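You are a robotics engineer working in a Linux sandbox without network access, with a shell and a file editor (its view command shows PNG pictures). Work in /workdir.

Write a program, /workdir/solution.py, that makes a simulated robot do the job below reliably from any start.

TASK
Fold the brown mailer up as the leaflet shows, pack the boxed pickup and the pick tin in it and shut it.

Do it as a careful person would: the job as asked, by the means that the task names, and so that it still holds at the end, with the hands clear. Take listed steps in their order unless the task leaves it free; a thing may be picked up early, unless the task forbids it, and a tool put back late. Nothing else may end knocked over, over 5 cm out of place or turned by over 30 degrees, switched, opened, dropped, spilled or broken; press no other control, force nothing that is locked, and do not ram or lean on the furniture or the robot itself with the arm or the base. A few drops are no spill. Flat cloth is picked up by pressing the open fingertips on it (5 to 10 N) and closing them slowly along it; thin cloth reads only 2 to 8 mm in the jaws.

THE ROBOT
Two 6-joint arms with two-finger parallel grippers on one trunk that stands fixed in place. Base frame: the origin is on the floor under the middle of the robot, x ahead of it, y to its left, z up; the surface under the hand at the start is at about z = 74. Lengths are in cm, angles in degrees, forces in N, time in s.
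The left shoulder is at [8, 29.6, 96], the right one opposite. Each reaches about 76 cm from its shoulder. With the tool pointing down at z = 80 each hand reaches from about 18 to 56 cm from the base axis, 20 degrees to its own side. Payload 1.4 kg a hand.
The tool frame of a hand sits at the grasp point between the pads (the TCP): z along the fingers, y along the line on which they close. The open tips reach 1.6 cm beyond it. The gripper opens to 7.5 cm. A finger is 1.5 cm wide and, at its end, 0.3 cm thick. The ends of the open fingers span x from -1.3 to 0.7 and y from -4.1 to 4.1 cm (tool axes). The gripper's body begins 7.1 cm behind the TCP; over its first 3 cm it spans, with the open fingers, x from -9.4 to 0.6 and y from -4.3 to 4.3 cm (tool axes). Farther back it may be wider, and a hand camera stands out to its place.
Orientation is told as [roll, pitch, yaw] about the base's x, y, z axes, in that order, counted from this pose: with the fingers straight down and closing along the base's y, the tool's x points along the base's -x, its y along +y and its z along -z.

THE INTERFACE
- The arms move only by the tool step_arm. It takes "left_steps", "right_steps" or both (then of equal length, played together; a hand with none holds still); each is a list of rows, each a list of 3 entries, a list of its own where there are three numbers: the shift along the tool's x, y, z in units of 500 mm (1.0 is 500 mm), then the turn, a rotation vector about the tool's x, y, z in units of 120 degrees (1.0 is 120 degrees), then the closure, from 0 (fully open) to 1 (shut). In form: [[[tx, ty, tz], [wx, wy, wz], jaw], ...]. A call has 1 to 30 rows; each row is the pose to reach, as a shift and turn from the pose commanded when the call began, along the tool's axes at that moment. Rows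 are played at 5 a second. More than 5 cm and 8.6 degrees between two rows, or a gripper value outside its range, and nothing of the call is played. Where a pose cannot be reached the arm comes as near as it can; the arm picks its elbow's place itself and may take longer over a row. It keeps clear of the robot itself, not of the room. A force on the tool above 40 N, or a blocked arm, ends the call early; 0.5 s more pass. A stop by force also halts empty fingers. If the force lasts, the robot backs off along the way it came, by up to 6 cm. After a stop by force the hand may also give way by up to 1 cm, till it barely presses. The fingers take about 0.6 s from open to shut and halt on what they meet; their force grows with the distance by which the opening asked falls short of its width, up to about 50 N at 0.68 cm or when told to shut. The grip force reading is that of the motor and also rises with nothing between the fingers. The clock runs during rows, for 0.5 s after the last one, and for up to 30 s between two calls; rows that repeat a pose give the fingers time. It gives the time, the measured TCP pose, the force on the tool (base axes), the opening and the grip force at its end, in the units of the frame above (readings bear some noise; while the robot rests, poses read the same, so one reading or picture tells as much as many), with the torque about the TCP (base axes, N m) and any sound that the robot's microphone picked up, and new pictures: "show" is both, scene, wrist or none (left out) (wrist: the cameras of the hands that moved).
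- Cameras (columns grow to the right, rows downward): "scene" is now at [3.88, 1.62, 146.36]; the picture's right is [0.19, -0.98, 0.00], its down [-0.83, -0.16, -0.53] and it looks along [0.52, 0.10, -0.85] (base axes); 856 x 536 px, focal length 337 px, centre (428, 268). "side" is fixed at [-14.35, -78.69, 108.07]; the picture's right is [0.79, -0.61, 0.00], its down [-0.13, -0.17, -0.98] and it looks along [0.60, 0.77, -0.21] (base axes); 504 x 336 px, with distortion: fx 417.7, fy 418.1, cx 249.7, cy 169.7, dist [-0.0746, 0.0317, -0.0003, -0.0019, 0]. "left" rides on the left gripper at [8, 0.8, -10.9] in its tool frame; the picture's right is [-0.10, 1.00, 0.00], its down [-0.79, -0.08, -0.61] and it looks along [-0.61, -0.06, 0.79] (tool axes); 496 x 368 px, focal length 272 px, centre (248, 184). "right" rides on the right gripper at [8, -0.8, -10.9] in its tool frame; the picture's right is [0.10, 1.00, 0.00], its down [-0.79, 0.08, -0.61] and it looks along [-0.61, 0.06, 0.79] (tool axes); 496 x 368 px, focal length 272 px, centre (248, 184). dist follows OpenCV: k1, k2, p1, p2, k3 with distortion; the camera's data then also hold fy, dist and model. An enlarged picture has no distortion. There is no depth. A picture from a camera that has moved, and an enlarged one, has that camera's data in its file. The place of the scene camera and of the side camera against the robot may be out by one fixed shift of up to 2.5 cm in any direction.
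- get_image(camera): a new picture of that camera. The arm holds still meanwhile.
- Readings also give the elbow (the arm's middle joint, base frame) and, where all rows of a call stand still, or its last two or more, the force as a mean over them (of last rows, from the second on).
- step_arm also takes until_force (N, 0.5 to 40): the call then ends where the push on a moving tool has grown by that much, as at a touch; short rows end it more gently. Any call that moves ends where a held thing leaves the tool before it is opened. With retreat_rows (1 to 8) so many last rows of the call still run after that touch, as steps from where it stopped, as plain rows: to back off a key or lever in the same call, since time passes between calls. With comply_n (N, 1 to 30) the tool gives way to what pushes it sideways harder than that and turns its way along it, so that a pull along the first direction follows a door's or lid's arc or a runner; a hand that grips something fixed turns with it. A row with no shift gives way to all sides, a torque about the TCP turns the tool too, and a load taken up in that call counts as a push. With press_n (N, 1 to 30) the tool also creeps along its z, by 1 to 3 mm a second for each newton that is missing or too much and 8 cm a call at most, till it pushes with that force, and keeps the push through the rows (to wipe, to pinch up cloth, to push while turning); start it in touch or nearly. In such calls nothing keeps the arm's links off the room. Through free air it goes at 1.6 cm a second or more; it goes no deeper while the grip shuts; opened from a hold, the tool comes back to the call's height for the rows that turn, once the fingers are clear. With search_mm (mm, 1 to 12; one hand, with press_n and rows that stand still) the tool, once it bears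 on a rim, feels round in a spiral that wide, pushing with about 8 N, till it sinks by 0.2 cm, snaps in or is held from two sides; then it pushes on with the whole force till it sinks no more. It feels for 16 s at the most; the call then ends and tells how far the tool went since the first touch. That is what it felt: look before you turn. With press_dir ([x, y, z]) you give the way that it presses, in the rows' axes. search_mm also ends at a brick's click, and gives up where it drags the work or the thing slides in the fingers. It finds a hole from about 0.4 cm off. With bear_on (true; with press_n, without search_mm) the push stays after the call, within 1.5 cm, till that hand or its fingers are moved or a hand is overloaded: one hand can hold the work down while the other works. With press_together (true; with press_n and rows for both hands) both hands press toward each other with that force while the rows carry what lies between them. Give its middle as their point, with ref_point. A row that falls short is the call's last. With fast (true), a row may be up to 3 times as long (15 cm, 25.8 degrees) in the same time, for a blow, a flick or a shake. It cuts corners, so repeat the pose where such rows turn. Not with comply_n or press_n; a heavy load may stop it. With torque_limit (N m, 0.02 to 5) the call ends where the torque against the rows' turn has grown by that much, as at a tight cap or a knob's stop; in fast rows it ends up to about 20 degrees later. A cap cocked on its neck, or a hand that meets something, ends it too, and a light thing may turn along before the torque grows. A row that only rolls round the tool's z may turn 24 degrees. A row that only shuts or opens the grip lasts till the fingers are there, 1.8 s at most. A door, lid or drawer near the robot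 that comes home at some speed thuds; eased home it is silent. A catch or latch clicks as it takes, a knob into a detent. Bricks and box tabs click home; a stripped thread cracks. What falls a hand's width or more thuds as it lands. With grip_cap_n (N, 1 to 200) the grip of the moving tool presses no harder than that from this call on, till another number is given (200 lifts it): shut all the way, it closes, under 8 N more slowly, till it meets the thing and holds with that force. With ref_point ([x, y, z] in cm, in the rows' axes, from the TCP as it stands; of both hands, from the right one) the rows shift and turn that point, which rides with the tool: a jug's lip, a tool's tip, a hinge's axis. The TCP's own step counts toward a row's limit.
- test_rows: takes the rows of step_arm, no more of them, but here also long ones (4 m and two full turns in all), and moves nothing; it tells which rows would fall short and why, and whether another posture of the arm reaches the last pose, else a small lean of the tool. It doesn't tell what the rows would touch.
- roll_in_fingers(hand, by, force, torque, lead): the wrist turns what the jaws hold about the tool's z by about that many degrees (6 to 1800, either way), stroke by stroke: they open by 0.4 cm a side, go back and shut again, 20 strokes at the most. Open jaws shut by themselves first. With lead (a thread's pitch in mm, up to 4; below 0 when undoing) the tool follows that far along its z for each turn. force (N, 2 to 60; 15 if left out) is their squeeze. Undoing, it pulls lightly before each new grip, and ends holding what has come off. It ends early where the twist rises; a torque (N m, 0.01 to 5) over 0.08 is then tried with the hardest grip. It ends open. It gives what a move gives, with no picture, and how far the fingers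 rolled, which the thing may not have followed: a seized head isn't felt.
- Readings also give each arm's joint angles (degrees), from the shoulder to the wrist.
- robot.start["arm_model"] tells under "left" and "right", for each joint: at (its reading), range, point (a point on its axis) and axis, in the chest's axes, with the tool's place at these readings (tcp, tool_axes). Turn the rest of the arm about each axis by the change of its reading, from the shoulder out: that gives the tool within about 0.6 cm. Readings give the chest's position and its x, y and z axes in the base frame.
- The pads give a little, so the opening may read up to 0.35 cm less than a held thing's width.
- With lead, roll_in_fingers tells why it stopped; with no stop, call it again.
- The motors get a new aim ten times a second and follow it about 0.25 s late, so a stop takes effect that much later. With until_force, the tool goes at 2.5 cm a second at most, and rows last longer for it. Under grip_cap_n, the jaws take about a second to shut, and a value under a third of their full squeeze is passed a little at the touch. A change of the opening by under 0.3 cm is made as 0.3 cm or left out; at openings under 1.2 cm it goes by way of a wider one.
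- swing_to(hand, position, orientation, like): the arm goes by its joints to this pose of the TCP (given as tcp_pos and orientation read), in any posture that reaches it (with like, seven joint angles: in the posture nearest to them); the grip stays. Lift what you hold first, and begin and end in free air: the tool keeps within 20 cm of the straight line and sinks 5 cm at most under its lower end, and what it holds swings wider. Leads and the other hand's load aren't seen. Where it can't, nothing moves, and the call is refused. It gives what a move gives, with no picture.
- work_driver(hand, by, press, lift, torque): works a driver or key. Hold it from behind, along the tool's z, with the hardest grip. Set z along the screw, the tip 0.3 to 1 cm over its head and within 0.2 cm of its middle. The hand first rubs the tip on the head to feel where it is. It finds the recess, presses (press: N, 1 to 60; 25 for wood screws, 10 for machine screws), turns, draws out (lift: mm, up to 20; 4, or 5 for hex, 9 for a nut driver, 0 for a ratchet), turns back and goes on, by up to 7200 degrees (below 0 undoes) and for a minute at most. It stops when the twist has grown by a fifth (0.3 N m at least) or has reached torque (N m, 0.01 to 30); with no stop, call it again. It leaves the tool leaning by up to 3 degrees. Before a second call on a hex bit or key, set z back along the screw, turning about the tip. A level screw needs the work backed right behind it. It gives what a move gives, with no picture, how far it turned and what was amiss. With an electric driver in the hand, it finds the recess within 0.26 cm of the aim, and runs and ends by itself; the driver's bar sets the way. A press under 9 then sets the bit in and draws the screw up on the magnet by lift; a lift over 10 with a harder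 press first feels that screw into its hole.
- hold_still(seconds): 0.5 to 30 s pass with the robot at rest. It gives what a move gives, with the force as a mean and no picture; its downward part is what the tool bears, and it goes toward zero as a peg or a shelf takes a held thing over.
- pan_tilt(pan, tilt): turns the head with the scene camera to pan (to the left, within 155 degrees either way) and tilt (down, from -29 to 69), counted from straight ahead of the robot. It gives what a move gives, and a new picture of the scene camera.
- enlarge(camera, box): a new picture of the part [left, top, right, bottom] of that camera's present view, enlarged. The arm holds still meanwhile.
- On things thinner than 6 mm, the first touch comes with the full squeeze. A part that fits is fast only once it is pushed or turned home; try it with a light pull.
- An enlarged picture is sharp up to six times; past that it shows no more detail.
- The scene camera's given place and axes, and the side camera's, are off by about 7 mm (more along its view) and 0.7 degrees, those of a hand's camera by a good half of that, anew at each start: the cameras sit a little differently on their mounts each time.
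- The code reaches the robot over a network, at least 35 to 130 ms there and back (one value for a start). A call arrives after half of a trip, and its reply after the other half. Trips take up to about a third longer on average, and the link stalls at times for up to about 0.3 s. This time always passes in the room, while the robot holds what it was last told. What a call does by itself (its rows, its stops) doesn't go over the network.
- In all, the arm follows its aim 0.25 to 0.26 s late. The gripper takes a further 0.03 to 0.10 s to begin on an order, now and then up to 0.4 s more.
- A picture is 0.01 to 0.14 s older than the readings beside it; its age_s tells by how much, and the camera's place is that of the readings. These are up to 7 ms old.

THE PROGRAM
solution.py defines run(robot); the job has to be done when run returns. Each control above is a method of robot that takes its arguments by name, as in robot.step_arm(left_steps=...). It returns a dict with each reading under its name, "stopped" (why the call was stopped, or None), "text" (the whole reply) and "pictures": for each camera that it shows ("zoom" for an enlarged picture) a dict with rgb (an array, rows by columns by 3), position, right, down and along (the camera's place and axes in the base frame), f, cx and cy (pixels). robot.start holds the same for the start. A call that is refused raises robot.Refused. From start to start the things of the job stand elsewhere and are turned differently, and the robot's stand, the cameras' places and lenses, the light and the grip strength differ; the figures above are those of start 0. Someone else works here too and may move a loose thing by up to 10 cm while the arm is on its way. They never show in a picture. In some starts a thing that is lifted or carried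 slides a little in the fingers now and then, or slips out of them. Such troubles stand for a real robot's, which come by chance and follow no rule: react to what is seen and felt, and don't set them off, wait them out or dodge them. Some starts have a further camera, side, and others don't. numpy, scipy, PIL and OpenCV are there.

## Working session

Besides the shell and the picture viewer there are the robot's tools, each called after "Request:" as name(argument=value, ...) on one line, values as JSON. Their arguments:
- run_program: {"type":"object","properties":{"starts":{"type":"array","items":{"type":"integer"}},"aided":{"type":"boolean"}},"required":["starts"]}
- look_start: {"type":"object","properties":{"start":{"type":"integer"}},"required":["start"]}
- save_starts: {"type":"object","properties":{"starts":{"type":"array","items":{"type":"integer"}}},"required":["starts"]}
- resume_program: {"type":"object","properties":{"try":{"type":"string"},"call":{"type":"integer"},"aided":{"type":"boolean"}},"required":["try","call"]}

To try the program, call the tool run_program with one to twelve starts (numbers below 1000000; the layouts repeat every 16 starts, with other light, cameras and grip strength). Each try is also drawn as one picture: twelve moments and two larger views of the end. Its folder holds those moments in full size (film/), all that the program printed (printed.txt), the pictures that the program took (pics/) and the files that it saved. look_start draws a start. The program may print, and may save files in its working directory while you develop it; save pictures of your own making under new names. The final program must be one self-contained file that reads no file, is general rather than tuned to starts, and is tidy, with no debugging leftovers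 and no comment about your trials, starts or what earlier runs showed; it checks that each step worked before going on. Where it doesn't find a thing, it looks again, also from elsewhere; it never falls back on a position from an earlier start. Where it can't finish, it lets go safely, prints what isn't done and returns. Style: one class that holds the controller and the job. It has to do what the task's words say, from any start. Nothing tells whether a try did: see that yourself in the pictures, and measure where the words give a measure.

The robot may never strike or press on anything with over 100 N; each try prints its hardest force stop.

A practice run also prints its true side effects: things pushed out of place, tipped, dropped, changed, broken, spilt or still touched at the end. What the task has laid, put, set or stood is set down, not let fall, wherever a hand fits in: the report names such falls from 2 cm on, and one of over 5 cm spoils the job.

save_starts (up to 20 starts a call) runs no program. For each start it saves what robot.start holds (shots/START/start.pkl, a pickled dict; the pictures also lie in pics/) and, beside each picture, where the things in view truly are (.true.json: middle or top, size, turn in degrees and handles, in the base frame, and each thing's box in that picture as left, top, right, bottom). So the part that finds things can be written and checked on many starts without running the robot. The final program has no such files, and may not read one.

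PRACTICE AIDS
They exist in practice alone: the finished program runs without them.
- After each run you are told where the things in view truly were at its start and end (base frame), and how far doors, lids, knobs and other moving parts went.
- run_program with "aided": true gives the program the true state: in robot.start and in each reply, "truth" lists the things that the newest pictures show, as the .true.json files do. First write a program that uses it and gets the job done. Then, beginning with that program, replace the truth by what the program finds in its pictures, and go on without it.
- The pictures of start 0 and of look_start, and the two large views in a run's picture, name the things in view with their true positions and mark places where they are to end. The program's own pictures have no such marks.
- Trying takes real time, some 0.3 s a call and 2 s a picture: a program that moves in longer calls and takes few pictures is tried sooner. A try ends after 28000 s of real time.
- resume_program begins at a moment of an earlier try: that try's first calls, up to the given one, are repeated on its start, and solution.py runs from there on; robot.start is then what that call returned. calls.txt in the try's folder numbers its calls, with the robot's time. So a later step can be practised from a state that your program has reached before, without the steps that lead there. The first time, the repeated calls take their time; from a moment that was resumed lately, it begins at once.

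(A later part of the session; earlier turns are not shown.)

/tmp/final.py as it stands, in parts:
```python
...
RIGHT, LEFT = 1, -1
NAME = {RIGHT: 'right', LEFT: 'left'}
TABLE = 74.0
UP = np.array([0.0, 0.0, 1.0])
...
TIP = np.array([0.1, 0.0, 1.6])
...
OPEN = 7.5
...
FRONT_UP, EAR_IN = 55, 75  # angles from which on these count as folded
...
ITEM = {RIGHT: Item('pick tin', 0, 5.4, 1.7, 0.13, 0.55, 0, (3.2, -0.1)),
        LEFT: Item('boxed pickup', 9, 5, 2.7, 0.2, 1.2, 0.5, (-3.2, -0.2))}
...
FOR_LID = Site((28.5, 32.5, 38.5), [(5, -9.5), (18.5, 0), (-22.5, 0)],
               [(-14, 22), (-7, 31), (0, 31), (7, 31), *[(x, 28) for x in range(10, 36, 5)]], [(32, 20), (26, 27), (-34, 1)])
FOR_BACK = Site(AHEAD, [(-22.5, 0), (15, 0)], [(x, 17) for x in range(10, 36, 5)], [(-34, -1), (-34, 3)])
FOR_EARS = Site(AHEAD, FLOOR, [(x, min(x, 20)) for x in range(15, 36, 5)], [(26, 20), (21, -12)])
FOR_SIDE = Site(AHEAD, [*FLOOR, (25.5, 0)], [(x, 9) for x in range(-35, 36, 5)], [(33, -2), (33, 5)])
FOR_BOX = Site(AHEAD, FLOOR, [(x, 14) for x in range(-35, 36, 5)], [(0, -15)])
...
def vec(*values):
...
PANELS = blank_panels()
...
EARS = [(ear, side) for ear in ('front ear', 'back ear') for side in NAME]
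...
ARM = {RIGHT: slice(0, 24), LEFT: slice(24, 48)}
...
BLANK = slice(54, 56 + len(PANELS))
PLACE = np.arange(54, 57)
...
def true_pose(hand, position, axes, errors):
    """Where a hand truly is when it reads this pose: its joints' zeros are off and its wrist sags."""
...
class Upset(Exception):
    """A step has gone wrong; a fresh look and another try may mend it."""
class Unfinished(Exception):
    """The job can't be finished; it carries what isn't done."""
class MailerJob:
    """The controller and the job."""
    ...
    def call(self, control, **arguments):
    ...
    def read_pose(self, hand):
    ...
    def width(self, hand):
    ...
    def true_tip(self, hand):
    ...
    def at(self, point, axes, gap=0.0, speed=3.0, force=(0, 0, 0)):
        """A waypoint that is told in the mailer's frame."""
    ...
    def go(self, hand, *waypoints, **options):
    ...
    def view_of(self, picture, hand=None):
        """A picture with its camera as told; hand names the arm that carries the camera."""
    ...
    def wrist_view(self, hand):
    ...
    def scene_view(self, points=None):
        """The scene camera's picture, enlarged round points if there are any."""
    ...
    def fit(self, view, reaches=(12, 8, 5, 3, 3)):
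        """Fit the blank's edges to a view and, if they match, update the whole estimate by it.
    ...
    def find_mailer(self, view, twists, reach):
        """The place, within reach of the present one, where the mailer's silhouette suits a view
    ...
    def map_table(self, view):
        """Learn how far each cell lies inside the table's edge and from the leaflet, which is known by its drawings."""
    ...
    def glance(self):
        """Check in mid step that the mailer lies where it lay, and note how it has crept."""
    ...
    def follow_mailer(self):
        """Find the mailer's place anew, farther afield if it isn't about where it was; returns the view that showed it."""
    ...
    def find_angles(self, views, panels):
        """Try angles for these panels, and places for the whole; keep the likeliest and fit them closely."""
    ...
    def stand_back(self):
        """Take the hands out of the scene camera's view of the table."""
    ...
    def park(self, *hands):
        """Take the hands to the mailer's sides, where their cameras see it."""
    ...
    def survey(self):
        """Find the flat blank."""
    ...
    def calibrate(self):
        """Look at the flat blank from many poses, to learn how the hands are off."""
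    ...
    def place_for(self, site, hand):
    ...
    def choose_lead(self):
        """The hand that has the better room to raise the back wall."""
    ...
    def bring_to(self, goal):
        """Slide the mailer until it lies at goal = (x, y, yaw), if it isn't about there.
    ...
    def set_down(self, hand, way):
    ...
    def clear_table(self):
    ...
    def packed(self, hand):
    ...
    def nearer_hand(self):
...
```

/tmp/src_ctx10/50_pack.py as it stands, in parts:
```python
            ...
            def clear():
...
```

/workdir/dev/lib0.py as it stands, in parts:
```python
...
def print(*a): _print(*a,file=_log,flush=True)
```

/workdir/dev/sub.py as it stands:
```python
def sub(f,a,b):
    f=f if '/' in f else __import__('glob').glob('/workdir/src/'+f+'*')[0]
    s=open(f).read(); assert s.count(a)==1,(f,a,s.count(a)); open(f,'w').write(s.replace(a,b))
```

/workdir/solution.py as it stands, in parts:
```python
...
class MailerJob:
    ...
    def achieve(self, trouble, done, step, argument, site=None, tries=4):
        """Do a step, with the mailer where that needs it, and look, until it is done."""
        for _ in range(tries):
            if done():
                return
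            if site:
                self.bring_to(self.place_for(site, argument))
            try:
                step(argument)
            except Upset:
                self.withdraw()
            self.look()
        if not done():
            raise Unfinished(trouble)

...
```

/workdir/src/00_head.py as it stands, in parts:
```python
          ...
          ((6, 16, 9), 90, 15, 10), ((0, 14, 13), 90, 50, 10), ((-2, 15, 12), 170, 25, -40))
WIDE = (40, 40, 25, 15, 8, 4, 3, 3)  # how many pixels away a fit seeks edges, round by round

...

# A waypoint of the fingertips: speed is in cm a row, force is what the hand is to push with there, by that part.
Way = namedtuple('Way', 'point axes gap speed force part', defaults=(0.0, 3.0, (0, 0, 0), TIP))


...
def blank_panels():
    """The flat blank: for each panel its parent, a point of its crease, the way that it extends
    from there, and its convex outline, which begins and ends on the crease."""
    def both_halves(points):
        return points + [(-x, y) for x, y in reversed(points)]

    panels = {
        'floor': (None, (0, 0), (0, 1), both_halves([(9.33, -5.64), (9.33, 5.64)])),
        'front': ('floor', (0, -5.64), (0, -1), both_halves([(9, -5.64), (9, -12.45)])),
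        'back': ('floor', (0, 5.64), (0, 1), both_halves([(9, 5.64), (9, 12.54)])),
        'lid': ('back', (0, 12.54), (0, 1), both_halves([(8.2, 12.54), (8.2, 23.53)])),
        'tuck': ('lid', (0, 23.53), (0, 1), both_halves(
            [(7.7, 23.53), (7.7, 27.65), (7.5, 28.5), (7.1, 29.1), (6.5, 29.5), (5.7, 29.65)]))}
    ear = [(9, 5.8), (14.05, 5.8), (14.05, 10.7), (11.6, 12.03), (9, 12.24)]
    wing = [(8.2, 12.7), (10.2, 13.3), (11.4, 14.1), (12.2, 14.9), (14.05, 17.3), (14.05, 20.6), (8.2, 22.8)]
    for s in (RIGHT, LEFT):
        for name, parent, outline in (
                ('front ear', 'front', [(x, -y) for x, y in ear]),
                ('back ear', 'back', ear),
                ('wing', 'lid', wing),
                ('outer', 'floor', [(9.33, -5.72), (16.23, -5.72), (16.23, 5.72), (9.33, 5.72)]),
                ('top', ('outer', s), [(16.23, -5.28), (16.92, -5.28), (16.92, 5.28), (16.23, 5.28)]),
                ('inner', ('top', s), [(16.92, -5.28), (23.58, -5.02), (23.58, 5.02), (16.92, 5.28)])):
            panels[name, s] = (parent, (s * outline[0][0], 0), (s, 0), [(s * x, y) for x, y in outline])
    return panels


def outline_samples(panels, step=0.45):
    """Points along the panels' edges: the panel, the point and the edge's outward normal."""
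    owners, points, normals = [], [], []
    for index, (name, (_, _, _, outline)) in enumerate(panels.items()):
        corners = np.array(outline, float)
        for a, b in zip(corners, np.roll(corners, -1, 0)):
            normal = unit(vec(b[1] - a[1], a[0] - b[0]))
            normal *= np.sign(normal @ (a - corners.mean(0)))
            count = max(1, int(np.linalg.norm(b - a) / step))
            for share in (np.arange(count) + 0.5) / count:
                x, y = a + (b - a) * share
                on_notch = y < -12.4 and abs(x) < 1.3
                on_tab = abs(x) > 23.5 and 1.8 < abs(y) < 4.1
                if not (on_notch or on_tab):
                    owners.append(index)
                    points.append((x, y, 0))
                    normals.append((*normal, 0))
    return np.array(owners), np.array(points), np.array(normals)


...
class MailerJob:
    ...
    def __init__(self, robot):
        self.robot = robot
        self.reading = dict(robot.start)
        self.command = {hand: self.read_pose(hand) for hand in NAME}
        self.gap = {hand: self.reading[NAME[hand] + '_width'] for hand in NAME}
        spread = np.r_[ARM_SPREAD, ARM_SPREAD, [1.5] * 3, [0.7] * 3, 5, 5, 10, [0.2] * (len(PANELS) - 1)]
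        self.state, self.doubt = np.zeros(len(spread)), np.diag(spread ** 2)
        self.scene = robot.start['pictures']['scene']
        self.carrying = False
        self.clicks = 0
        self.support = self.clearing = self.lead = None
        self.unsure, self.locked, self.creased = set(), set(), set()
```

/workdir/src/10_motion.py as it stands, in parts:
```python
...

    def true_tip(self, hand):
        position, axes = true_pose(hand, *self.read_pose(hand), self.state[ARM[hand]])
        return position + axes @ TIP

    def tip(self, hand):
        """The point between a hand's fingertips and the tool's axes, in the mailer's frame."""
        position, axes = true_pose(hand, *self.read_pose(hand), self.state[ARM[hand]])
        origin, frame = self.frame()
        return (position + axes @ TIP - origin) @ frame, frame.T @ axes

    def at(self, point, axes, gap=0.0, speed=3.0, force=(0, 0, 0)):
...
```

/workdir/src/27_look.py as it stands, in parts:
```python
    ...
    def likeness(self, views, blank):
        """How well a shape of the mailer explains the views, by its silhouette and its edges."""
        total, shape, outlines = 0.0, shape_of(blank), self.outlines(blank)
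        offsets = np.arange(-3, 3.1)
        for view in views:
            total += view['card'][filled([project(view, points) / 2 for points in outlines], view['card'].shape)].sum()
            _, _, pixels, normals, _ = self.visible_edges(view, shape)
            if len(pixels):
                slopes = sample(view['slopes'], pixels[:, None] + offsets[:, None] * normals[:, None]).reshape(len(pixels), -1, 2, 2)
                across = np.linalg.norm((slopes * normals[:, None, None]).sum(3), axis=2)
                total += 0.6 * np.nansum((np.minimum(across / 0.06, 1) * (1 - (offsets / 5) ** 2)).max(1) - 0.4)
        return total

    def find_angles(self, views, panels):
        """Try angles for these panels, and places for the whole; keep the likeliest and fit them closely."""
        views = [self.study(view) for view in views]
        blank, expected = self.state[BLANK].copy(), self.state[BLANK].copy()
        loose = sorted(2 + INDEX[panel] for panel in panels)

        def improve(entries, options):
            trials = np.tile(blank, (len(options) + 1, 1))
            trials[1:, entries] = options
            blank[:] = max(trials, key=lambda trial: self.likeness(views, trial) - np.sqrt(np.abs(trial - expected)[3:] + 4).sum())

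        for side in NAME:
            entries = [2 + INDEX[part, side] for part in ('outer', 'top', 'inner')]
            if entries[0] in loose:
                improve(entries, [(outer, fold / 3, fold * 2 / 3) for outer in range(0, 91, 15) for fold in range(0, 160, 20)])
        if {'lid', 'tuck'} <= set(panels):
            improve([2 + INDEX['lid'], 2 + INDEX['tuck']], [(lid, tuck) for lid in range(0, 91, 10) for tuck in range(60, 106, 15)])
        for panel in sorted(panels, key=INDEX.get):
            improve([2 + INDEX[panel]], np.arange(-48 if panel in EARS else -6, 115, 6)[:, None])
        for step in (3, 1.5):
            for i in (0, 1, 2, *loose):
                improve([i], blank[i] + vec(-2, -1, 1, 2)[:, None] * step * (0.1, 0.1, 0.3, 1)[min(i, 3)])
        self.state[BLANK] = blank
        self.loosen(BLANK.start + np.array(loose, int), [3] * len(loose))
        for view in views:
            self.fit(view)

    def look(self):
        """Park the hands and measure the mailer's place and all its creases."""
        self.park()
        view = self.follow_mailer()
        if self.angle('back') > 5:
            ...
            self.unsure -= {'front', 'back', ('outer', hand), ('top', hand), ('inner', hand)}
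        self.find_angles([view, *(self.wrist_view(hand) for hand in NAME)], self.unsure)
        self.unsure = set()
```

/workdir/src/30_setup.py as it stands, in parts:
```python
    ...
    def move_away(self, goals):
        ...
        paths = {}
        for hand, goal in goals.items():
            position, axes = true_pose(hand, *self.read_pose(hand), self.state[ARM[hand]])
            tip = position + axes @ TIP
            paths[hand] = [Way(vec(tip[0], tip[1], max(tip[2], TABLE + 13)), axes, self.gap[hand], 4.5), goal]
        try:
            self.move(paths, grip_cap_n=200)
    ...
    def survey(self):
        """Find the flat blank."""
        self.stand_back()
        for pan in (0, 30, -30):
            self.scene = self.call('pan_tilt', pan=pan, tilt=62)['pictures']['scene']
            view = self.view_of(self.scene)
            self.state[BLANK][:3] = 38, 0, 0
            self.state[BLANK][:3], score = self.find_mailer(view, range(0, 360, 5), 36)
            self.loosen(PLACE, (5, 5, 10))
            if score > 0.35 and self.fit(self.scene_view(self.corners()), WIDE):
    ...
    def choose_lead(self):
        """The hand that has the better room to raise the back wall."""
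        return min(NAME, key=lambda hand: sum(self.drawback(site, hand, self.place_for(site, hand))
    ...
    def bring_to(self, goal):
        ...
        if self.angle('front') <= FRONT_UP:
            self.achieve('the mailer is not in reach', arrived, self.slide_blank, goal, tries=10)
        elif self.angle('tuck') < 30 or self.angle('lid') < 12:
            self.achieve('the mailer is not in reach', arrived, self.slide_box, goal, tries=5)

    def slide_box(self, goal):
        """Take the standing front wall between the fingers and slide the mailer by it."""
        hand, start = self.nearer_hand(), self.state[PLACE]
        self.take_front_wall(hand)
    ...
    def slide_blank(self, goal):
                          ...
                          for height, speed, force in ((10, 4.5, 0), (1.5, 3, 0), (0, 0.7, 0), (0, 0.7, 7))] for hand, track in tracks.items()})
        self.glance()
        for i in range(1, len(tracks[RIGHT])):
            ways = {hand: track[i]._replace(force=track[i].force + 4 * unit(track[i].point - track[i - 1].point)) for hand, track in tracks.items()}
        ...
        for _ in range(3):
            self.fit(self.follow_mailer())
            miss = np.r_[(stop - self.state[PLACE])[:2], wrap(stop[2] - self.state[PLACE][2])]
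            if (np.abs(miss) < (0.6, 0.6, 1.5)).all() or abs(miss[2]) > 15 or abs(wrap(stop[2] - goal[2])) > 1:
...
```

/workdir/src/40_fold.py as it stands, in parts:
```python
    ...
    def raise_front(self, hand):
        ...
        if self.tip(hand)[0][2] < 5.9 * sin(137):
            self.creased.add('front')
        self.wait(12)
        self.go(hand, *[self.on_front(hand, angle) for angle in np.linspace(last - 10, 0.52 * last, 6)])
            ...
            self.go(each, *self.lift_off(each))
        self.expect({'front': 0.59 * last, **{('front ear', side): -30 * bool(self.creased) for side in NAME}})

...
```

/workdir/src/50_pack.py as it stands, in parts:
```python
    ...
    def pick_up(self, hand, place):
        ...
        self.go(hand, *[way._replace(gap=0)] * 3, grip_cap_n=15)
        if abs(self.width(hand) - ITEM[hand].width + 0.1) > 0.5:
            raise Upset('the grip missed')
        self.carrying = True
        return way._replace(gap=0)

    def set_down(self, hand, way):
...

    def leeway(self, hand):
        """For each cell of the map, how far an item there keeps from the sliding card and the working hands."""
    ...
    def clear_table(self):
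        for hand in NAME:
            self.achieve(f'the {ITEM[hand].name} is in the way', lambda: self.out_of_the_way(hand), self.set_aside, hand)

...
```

```bash
cd /workdir; cat > /tmp/e.py <<'E'
exec(open('/workdir/dev/sub.py').read())
sub('00','for index, (name, (_, _, _, outline)) in enumerate(panels.items()):','for index, (*_, outline) in enumerate(panels.values()):')
sub('10','''        self.carrying = False
        self.clicks = 0
        self.support = self.clearing = self.lead = None
''','''        self.carrying = {}  # for a hand with an item, the waypoint where it took that
        self.clicks = 0
        self.support = self.clearing = None  # maps: how far inside the table's edge, how far from the leaflet
        self.lead = RIGHT
''')
sub('10','''    def true_tip(self, hand):
        position, axes = true_pose(hand, *self.read_pose(hand), self.state[ARM[hand]])
        return position + axes @ TIP

    def tip(self, hand):
        """The point between a hand's fingertips and the tool's axes, in the mailer's frame."""
        position, axes = true_pose(hand, *self.read_pose(hand), self.state[ARM[hand]])
        origin, frame = self.frame()
        return (position + axes @ TIP - origin) @ frame, frame.T @ axes
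''','''    def here(self, hand):
        """The waypoint at which a hand truly is."""
        position, axes = true_pose(hand, *self.read_pose(hand), self.state[ARM[hand]])
        return Way(position + axes @ TIP, axes, self.gap[hand])

    def tip(self, hand):
        """The point between a hand's fingertips and the tool's axes, in the mailer's frame."""
        here, (origin, frame) = self.here(hand), self.frame()
        return (here.point - origin) @ frame, frame.T @ here.axes
''')
sub('30','''            position, axes = true_pose(hand, *self.read_pose(hand), self.state[ARM[hand]])
            tip = position + axes @ TIP
            paths[hand] = [Way(vec(tip[0], tip[1], max(tip[2], TABLE + 13)), axes, self.gap[hand], 4.5), goal]
''','''            here = self.here(hand)
            paths[hand] = [here.shifted(UP * max(0, TABLE + 13 - here.point[2]), speed=4.5), goal]
''')
sub('27','''        for view in views:
            self.fit(view)

    def look(self):
        """Park the hands and measure the mailer's place and all its creases."""
        self.park()
''','''        return [self.fit(view) for view in views]

    def measure(self):
        """Park the hands and measure the mailer's place and its creases; tells if the scene camera bears them out."""
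        self.park()
''')
sub('27','''        self.find_angles([view, *(self.wrist_view(hand) for hand in NAME)], self.unsure)
        self.unsure = set()
''','''        panels, self.unsure = self.unsure, set()
        return self.find_angles([view, *(self.wrist_view(hand) for hand in NAME)], panels)[0] > 0

    def seek_mailer(self, pan):
        """Turn the head and search the whole table for the mailer; returns how well the best place suits."""
        self.stand_back()
        self.scene = self.call('pan_tilt', pan=pan, tilt=62)['pictures']['scene']
        self.state[PLACE] = 38, 0, 0
        self.state[PLACE], score = self.find_mailer(self.view_of(self.scene), range(0, 360, 5), 36)
        return score

    def look(self):
        if self.measure():
            return
        for pan in PANS:
            self.seek_mailer(pan)
            self.unsure = set(PANELS) - {'floor'}
            if self.measure():
                return
        raise Unfinished('the mailer was not found again')
''')
sub('27','''        """Try angles for these panels, and places for the whole; keep the likeliest and fit them closely."""''',
'''        """Try angles for these panels, and places for the whole; keep the likeliest and fit them to each view."""''')
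sub('30','''        self.stand_back()
        for pan in (0, 30, -30):
            self.scene = self.call('pan_tilt', pan=pan, tilt=62)['pictures']['scene']
            view = self.view_of(self.scene)
            self.state[BLANK][:3] = 38, 0, 0
            self.state[BLANK][:3], score = self.find_mailer(view, range(0, 360, 5), 36)
''','''        for pan in PANS:
            score = self.seek_mailer(pan)
''')
sub('00','''WIDE = (''','''PANS = (0, 30, -30)  # where the head looks for the mailer
WIDE = (''')
sub('00','''# A waypoint of the fingertips: speed is in cm a row, force is what the hand is to push with there, by that part.
Way = namedtuple('Way', 'point axes gap speed force part', defaults=(0.0, 3.0, (0, 0, 0), TIP))
''','''
class Way(namedtuple('Way', 'point axes gap speed force part', defaults=(0.0, 3.0, (0, 0, 0), TIP))):
    """A waypoint of the fingertips: speed is in cm a row, force is what the hand pushes with there, by that part."""

    def shifted(self, shift, **changes):
        return self._replace(point=self.point + shift, **changes)
''')
sub('50','''        if abs(self.width(hand) - ITEM[hand].width + 0.1) > 0.5:
            raise Upset('the grip missed')
        self.carrying = True
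        return way._replace(gap=0)
''','''        if not self.holds_item(hand):
            raise Upset('the grip missed')
        self.carrying[hand] = way._replace(gap=0)
        return self.carrying[hand]

    def holds_item(self, hand):
        return abs(self.width(hand) - ITEM[hand].width + 0.1) < 0.5
''')
sub('50','''        self.carrying = False
''','''        self.carrying.clear()
''')
sub('50','''    def leeway(self, hand):''','''    def put_back(self, hand):
        """Take an item that is still in the hand back to where it lay, unless it is down in the mailer."""
        here, start = self.here(hand), self.carrying[hand]
        if self.holds_item(hand) and not (np.abs(self.tip(hand)[0]) < (9, 5.6, 4.5)).all():
            self.go(hand, *[way.shifted(UP * (TABLE + 10.5 - way.point[2]), speed=2) for way in (here, start)])
            self.set_down(hand, start)

    def leeway(self, hand):''')
sub('50','''        self.glance()
        self.go(hand, self.at((x, -2''','''        self.fit(self.follow_mailer())
        self.go(hand, self.at((x, -2''')
E
python3 /tmp/e.py
cat > src/70_job.py <<'E'

    # ------------------------------------------------------------------ the job

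    def withdraw(self):
        """Set down or let go what the hands hold, and draw them back along their fingers."""
        for hand in list(self.carrying):
            with suppress(Upset):
                self.put_back(hand)
        self.carrying.clear()
        for hand in NAME:
            gap = min(OPEN, self.width(hand) + 1.5) if self.width(hand) > 0.15 else 0
            here = self.here(hand)._replace(gap=gap, speed=1.5)
            with suppress(Upset):
                self.go(hand, here, here, here.shifted(UP - 7 * here.axes[:, 2]))

    def achieve(self, task, done, step, argument, site=None, tries=4):
        """Do a step, with the mailer where that needs it, and look, until it is done."""
        for _ in range(tries):
            if done():
                return
            if site:
                self.bring_to(self.place_for(site, argument))
            try:
                step(argument)
            except Upset:
                self.withdraw()
            self.look()
        if not done():
            raise Unfinished(f'could not {task}')

    def prepare(self):
        self.survey()
        self.calibrate()
        self.stand_back()
        self.map_table(self.scene_view())
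        self.lead = self.choose_lead()
        self.clear_table()
        self.bring_to(self.place_for(FOR_LID, self.lead))
        self.calibrate()
        self.clear_table()
        self.look()

    def stages(self):
        """Each task in its turn: its words, its test, the step for it, its hand and the site that it needs."""
        lead, angle = self.lead, self.angle
        yield 'raise the back wall', lambda: angle('back') > 65, self.raise_back, lead, FOR_LID
        yield 'crease the back wall', lambda: angle('back') > 86, self.crease_back, lead, FOR_BACK
        yield ('stand the back wall upright', lambda: angle(('wing', lead)) < 6 and angle('back') + angle('lid') < 95,
               self.straighten_wing, lead, FOR_BACK)
        yield 'raise the front wall', lambda: angle('front') > FRONT_UP, self.raise_front, lead, FOR_BOX
        for hand in NAME:
            yield (f'splay the {NAME[hand]} front ear', lambda: angle(('front ear', hand)) < -5,
                   self.splay_ear, hand, FOR_BOX)
        yield ('crease the front wall', lambda: self.front_creased and angle('front') > 78,
               self.raise_front, lead, FOR_BOX)
        for hand in (lead, -lead):
            yield (f'fold the {NAME[hand]} ears in', lambda: all(angle(ear) > EAR_IN for ear in EARS if ear[1] == hand),
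                   self.fold_ears, hand, FOR_EARS)
        for hand in (lead, -lead):
            yield f'fold and lock the {NAME[hand]} side', lambda: hand in self.locked, self.fold_side, hand, FOR_SIDE
        for hand in NAME:
            yield f'pack the {ITEM[hand].name}', lambda: self.packed(hand), self.pack, hand, FOR_BOX
        yield 'fold the tuck flap', lambda: angle('tuck') > 60, self.fold_tuck, RIGHT, FOR_BOX
        for hand in NAME:
            yield f'fold the {NAME[hand]} wing', lambda: angle(('wing', hand)) > 86, self.fold_wing, hand, FOR_BOX
        yield 'shut the lid', lambda: angle('lid') > 84, self.shut_lid, RIGHT, FOR_BOX

    def run(self):
        finished = 0
        try:
            self.prepare()
            for stage in self.stages():
                self.achieve(*stage)
                finished += 1
        except (Unfinished, Upset, ValueError, cv2.error) as trouble:
            self.withdraw()
            print(f'Stopped: {trouble}.')
            print('Not done:', ', '.join([task for task, *_ in self.stages()][finished:]))
E
cat > src/90_run.py <<'E'


def run(robot):
    MailerJob(robot).run()
E
cat > /tmp/e.py <<'E'
exec(open('/workdir/dev/sub.py').read())
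import re,glob
sub('10','''        self.unsure, self.locked, self.creased = set(), set(), set()
''','''        self.unsure, self.locked = set(), set()  # creases that have to be measured anew, sides that have clicked
        self.front_creased = False
''')
sub('40','''            self.creased.add('front')
''','''            self.front_creased = True
''')
sub('40','bool(self.creased)','self.front_creased')
sub('30',"""'the mailer is not in reach', arrived, self.slide_blank""","""'slide the blank into reach', arrived, self.slide_blank""")
sub('30',"""'the mailer is not in reach', arrived, self.slide_box""","""'slide the mailer into reach', arrived, self.slide_box""")
sub('30',"hand, start = self.nearer_hand(), self.state[PLACE]","""start = self.state[PLACE]
        hand = LEFT if start[1] > 2 else RIGHT""")
sub('50',"f'the {ITEM[hand].name} is in the way'","f'set the {ITEM[hand].name} aside'")
for f in glob.glob('/workdir/src/[1-7]*'):
    s=open(f).read()
    # x._replace(point=x.point + shift, ...) -> x.shifted(shift, ...)
    s2=re.sub(r'([\w\[\]-]+)\._replace\(point=\1\.point \+ ',r'\1.shifted(',s)
    open(f,'w').write(s2)
E
python3 /tmp/e.py; grep -n "_replace(point" src/*; grep -n "shifted(" src/[1-7]* | wc -l;  awk 'length>120{print FILENAME":"FNR": "$0}' src/* | cut -c5-
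```

```text
src/30_setup.py:125:            self.move({hand: [way._replace(point=way.point + lifts[hand] * UP)] for hand, way in ways.items()})
src/30_setup.py:129:        self.move({hand: [track[0]._replace(point=track[0].point + UP * height, speed=speed, force=-force * UP)
src/30_setup.py:143:                ways[hand] = way._replace(point=way.point + np.clip(0.8 * more, -2, 2), speed=1)
src/40_fold.py:236:        self.go(hand, above._replace(point=above.point + (0, -6 * hand, 1), speed=4.5), above, self.by_end(wing, first, 5))
src/40_fold.py:300:            self.go(hand, outside._replace(point=outside.point + (0, -3 * hand, 9), speed=4.5), outside,
src/40_fold.py:304:            self.go(hand, *back, back[-1]._replace(point=back[-1].point + (0, -7 * hand, 5), speed=3))
src/50_pack.py:46:        self.go(hand, way._replace(point=way.point + UP - 4 * way.axes[:, 2], speed=3), way)
src/50_pack.py:54:        self.go(hand, way._replace(point=way.point + 1.7 * UP, speed=1.5), way._replace(speed=0.5))
src/50_pack.py:57:        self.go(hand, way, way, way, way._replace(point=way.point + 3.5 * UP, speed=1.5))
src/50_pack.py:86:        aside = held._replace(point=spot + ITEM[hand].grip_height * UP, axes=tool(-20 * hand, atan2(-held.axes[2, 0], -held.axes[2, 2])))
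src/50_pack.py:87:        self.go(hand, held._replace(point=held.point + CARRY * UP), aside._replace(point=aside.point + CARRY * UP, speed=2))
src/50_pack.py:105:        self.go(hand, held._replace(point=held.point + CARRY * UP), self.at((20 * hand, -2, height + CARRY), axes, 0, 2),
src/60_close.py:58:        self.go(hand, behind._replace(point=behind.point + (-3, -11 * hand, 3), speed=4.5),
src/60_close.py:59:                behind._replace(point=behind.point + 3 * UP), behind)
src/60_close.py:66:        self.move({hand: back + [back[-1]._replace(point=back[-1].point + (0, -10 * hand, 3), speed=3)],
src/60_close.py:76:        self.go(hand, outside._replace(point=outside.point + (0, -3 * hand, 3), speed=4.5), outside, self.behind_wing(hand, -22),
src/60_close.py:80:        self.go(hand, *back, back[-1]._replace(point=back[-1].point + (0, -8 * hand, 3), speed=3))
src/60_close.py:89:        above = entry[0]._replace(point=entry[0].point + 2.5 * UP, speed=3, force=(0, 0, 0))
src/60_close.py:90:        self.go(hand, above._replace(point=above.point + (-2, -14 * hand, 0), speed=4.5), above, grip_cap_n=20)
1
00_head.py:57:                [(-14, 22), (-7, 31), (0, 31), (7, 31), *[(x, 28) for x in range(10, 36, 5)]], [(32, 20), (26, 27), (-34, 1)])
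00_head.py:181:     return min(min(joints_of(hand, point - axes @ TIP, axes)[1], 5 * (point[0] + behind - DECK_EDGE)) for point in points)
00_head.py:310:         cv2.fillConvexPoly(mask, cv2.convexHull(np.round(8 * np.clip(pixels - 0.5, -4e3, 4e3)).astype(np.int32)), 1, shift=3)
10_motion.py:61:             rows.append((tips[0] + (tips[1] - tips[0]) * share - axes @ TIP, axes, start[2] + (end[2] - start[2]) * share))
20_fit.py:76:         shaded = np.where(np.minimum(brown[:, :-16], brown[:, 16:]) > 0.45, np.abs(light[:, 10:-6] - light[:, 6:-10]), 0)
20_fit.py:93:         slope = np.c_[normals, -(normals * local[:, :2]).sum(1) / local[:, 2]] * view['f'] / local[:, 2:] @ view['axes'].T
25_find.py:10:         red, green, blue = np.moveaxis(view['logs'] - np.median(near[(near[:, 2] >= low) & (near[:, 2] <= high)], 0), 2, 0)
25_find.py:12:                 'card': (red - blue > np.interp(green, (-2.4, -1.4, -0.7), (1.2, 0.55, 0.22))) & (red - green < 0.3 + 0.3 * (red - blue)),
25_find.py:41:             scores = cv2.matchTemplate(seen, (inside / inside.sum() - around / around.sum()).astype(np.float32) / 2, cv2.TM_CCORR)
25_find.py:54:             for point in (*np.linspace(shoulder(hand), elbow, 8), *np.linspace(elbow, position - axes @ WRIST_TO_TCP, 8)):
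25_find.py:71:             points = [(x * item.length / 2, y * item.width / 2, z) for x in (1, -1) for y in (1, -1) for z in (0, item.height)]
25_find.py:80:         mask = cv2.morphologyEx((colours[hand] | colours['black'] & (hand == LEFT)).astype(np.uint8), cv2.MORPH_CLOSE, np.ones((5, 5)))
25_find.py:82:         for pixels in [part for part in patches(mask) if colours[hand][tuple(part.astype(int).T[::-1])].mean() > 0.3][:3]:
27_look.py:22:         """Find the mailer's place anew, farther afield if it isn't about where it was; returns the view that showed it."""
27_look.py:61:                 slopes = sample(view['slopes'], pixels[:, None] + offsets[:, None] * normals[:, None]).reshape(len(pixels), -1, 2, 2)
27_look.py:75:             blank[:] = max(trials, key=lambda trial: self.likeness(views, trial) - np.sqrt(np.abs(trial - expected)[3:] + 4).sum())
27_look.py:80:                 improve(entries, [(outer, fold / 3, fold * 2 / 3) for outer in range(0, 91, 15) for fold in range(0, 160, 20)])
27_look.py:82:             improve([2 + INDEX['lid'], 2 + INDEX['tuck']], [(lid, tuck) for lid in range(0, 91, 10) for tuck in range(60, 106, 15)])
30_setup.py:22:         self.move_away({hand: Way(vec(32, -46 * hand, TABLE + 28), SQUARE @ grip(hand, 70, 30, 0), OPEN, 4.5) for hand in NAME})
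30_setup.py:48:                 self.move({hand: [Way(middle + (ahead, -aside * hand, height), SQUARE @ grip(hand, *orientation), OPEN, 4.5)]
30_setup.py:106:             tracks = {hand: [self.on_card(hand, middles[0] + (middles[1] - middles[0]) * share - turn([0, 0, yaw + twist * share])
30_setup.py:107:                                           @ (hand * spread * across + abs(across[0]) * MIDDLE)) for share in shares] for hand in NAME}
30_setup.py:130:                           for height, speed, force in ((10, 4.5, 0), (1.5, 3, 0), (0, 0.7, 0), (0, 0.7, 7))] for hand, track in tracks.items()})
30_setup.py:133:             ways = {hand: track[i]._replace(force=track[i].force + 4 * unit(track[i].point - track[i - 1].point)) for hand, track in tracks.items()}
30_setup.py:134:             self.state[PLACE] += np.r_[(stop - self.state[PLACE])[:2], wrap(stop[2] - self.state[PLACE][2])] / (len(tracks[RIGHT]) - i)
40_fold.py:27:         return [self.at(point + UP * 1.5, axes, self.gap[hand], 1), self.at((*point[:2], max(height, point[2] + 2)), axes, self.gap[hand])]
40_fold.py:38:         self.go(hand, self.by_flap(flap, length + 0.7, 1.5, -5, 3), self.by_flap(flap, length + 0.7, -0.1, -5, 0.5, 0, 11),
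40_fold.py:39:                 self.by_flap(flap, length - 0.4, -0.1, -5, 0.7, force, 11), self.by_flap(flap, length - 0.4, -0.1, -5, 0.25, force, 3))
40_fold.py:46:         """Feel for the table beside a pried flap, and slide under that just clear of the table, which would grip the fingers."""
40_fold.py:54:         self.go(hand, self.by_flap(flap, length + 0.7, height, 40, 0.5), self.by_flap(flap, length - 1.6, height + 0.35, 52, 0.7))
40_fold.py:65:         axes = grip(hand, 90, np.interp(lean, (0, 30, 90, 140), (10, 7, 2, -5)), np.interp(lean, (45, 75, 110, 140, 150), (78, 65, 45, 33, 22)))
40_fold.py:80:             by_edge = length * along + min(1.6, length * sin(angle) - 0.5) * axes[:, 2] + 0.7 * axes[:, 1] * np.sign(axes[:, 1] @ outward)
40_fold.py:115:         return self.at(point + above * UP, grip(hand, 90, angle - 40 if wall == 'back' else 114 - max(angle, 76), 0), gap, speed)
40_fold.py:143:         for height, gap, lean in ((2.7, 3.2, -6), (2.8, 2.6, -6), (2.9, 2.1, -3), (3, 1.6, 0), (3, 1.2, 3), (3, 0.75, 3)):
40_fold.py:157:         return next((lean for lean in range(back, 50, 3) if room(hand, points, frame @ grip(hand, fin, lean, side)) > 12), 50)
40_fold.py:214:         self.go(hand, self.behind_lid(hand, first, aside=17.5, speed=4.5), self.behind_lid(hand, first, aside=6, speed=3),
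40_fold.py:224:         """A waypoint with the end of a wing or a front ear between the jaws, for these angles of the creases up to it."""
40_fold.py:228:         return self.at(*self.riding(flap, vec(12.8 * hand, toward * (along + above), 0), axes, zip(creases, angles)), gap, speed)
40_fold.py:236:         self.go(hand, above._replace(point=above.point + (0, -6 * hand, 1), speed=4.5), above, self.by_end(wing, first, 5))
40_fold.py:247:         point = vec(2 * hand, -5.64 - 5.9 * cos(angle) - 0.4 * sin(angle), CARD / 2 + 5.9 * sin(angle) - 0.4 * cos(angle))
40_fold.py:282:         self.go(hand, self.by_end(ear, (80, first[1]), 4, 7, 4.5), self.by_end(ear, first, 4, 4), self.by_end(ear, first, 4))
40_fold.py:301:                     self.behind_ear(hand, wall, first, push=0), *[self.behind_ear(hand, wall, angle) for angle in np.linspace(first + 25, 155, 12)])
40_fold.py:332:             self.go(hand, self.astride(hand, 3, 1, 0, 1.5)._replace(gap=3), self.astride(hand, 11, 1, 0, 2)._replace(gap=3))
50_pack.py:65:         zones += [laid_out([*site.low, *card[:, :2]], worker, self.place_for(site, worker)) for *_, worker, site in self.stages()]
50_pack.py:81:             self.achieve(f'the {ITEM[hand].name} is in the way', lambda: self.out_of_the_way(hand), self.set_aside, hand)
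50_pack.py:86:         aside = held._replace(point=spot + ITEM[hand].grip_height * UP, axes=tool(-20 * hand, atan2(-held.axes[2, 0], -held.axes[2, 2])))
50_pack.py:87:         self.go(hand, held._replace(point=held.point + CARRY * UP), aside._replace(point=aside.point + CARRY * UP, speed=2))
50_pack.py:104:         axes, (x, y), height = grip(hand, 90, atan2(-held.axes[2, 0], -held.axes[2, 2]), 0), item.berth, item.grip_height + CARD
50_pack.py:105:         self.go(hand, held._replace(point=held.point + CARRY * UP), self.at((20 * hand, -2, height + CARRY), axes, 0, 2),
60_close.py:14:         """A waypoint on the tuck flap's outer face. The push draws the fingertips toward its edge, so they aim short."""
60_close.py:18:         return self.on_lid(vec(-2.5 * hand, 5.64, 18.04) + radius * along - 0.5 * onward, axes, 0, speed, push * onward, 0)
60_close.py:23:         return self.on_lid(vec(8.2 * hand, 5.64, 12.1) + radius * along - 0.6 * onward, axes, 0, speed, push * onward, 0)
60_close.py:27:         return self.at(lean @ (3.5 * hand, ahead, height) - (0, 5.64, 0), lean @ grip(hand, 180, 30, 0), gap, speed, -force * UP)
60_close.py:36:         self.go(hand, *[self.by_front_wall(hand, 4.8, 3)] * 3, self.by_front_wall(hand, 8.3, 3), self.by_front_wall(hand, 12, 3, 3, -3))
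60_close.py:42:         return self.at(far - gap / 2 * vec(0, cos(lean), -sin(lean)), grip(hand, 180, 35, lean), gap, speed, -force * UP)
60_close.py:48:         return self.over_corner(hand, lid, 11 - radius * sin(tuck - slope) / sin(slope), radius * sin(tuck) / sin(slope) + 0.4, lean, 5)
60_close.py:76:         self.go(hand, outside._replace(point=outside.point + (0, -3 * hand, 3), speed=4.5), outside, self.behind_wing(hand, -22),Traceback (most recent call last):
  File "/tmp/e.py", line 3, in <module>
    sub('10','''        self.carrying = False
    ~~~^^^^^^^^^^^^^^^^^^^^^^^^^^^^^^^^^^^^^^
            self.clicks = 0
            ^^^^^^^^^^^^^^^
    ...<4 lines>...
            self.lead = RIGHT
            ^^^^^^^^^^^^^^^^^
    ''')
    ^^^^
  File "<string>", line 3, in sub
AssertionError: ('/workdir/src/10_motion.py', '        self.carrying = False\n        self.clicks = 0\n        self.support = self.clearing = self.lead = None\n', 0)
Traceback (most recent call last):
  File "/tmp/e.py", line 3, in <module>
    sub('10','''        self.unsure, self.locked, self.creased = set(), set(), set()
    ~~~^^^^^^^^^^^^^^^^^^^^^^^^^^^^^^^^^^^^^^^^^^^^^^^^^^^^^^^^^^^^^^^^^^^^^^^^^^^^^
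  File "<string>", line 3, in sub
AssertionError: ('/workdir/src/10_motion.py', '        self.unsure, self.locked, self.creased = set(), set(), set()\n', 0)
```

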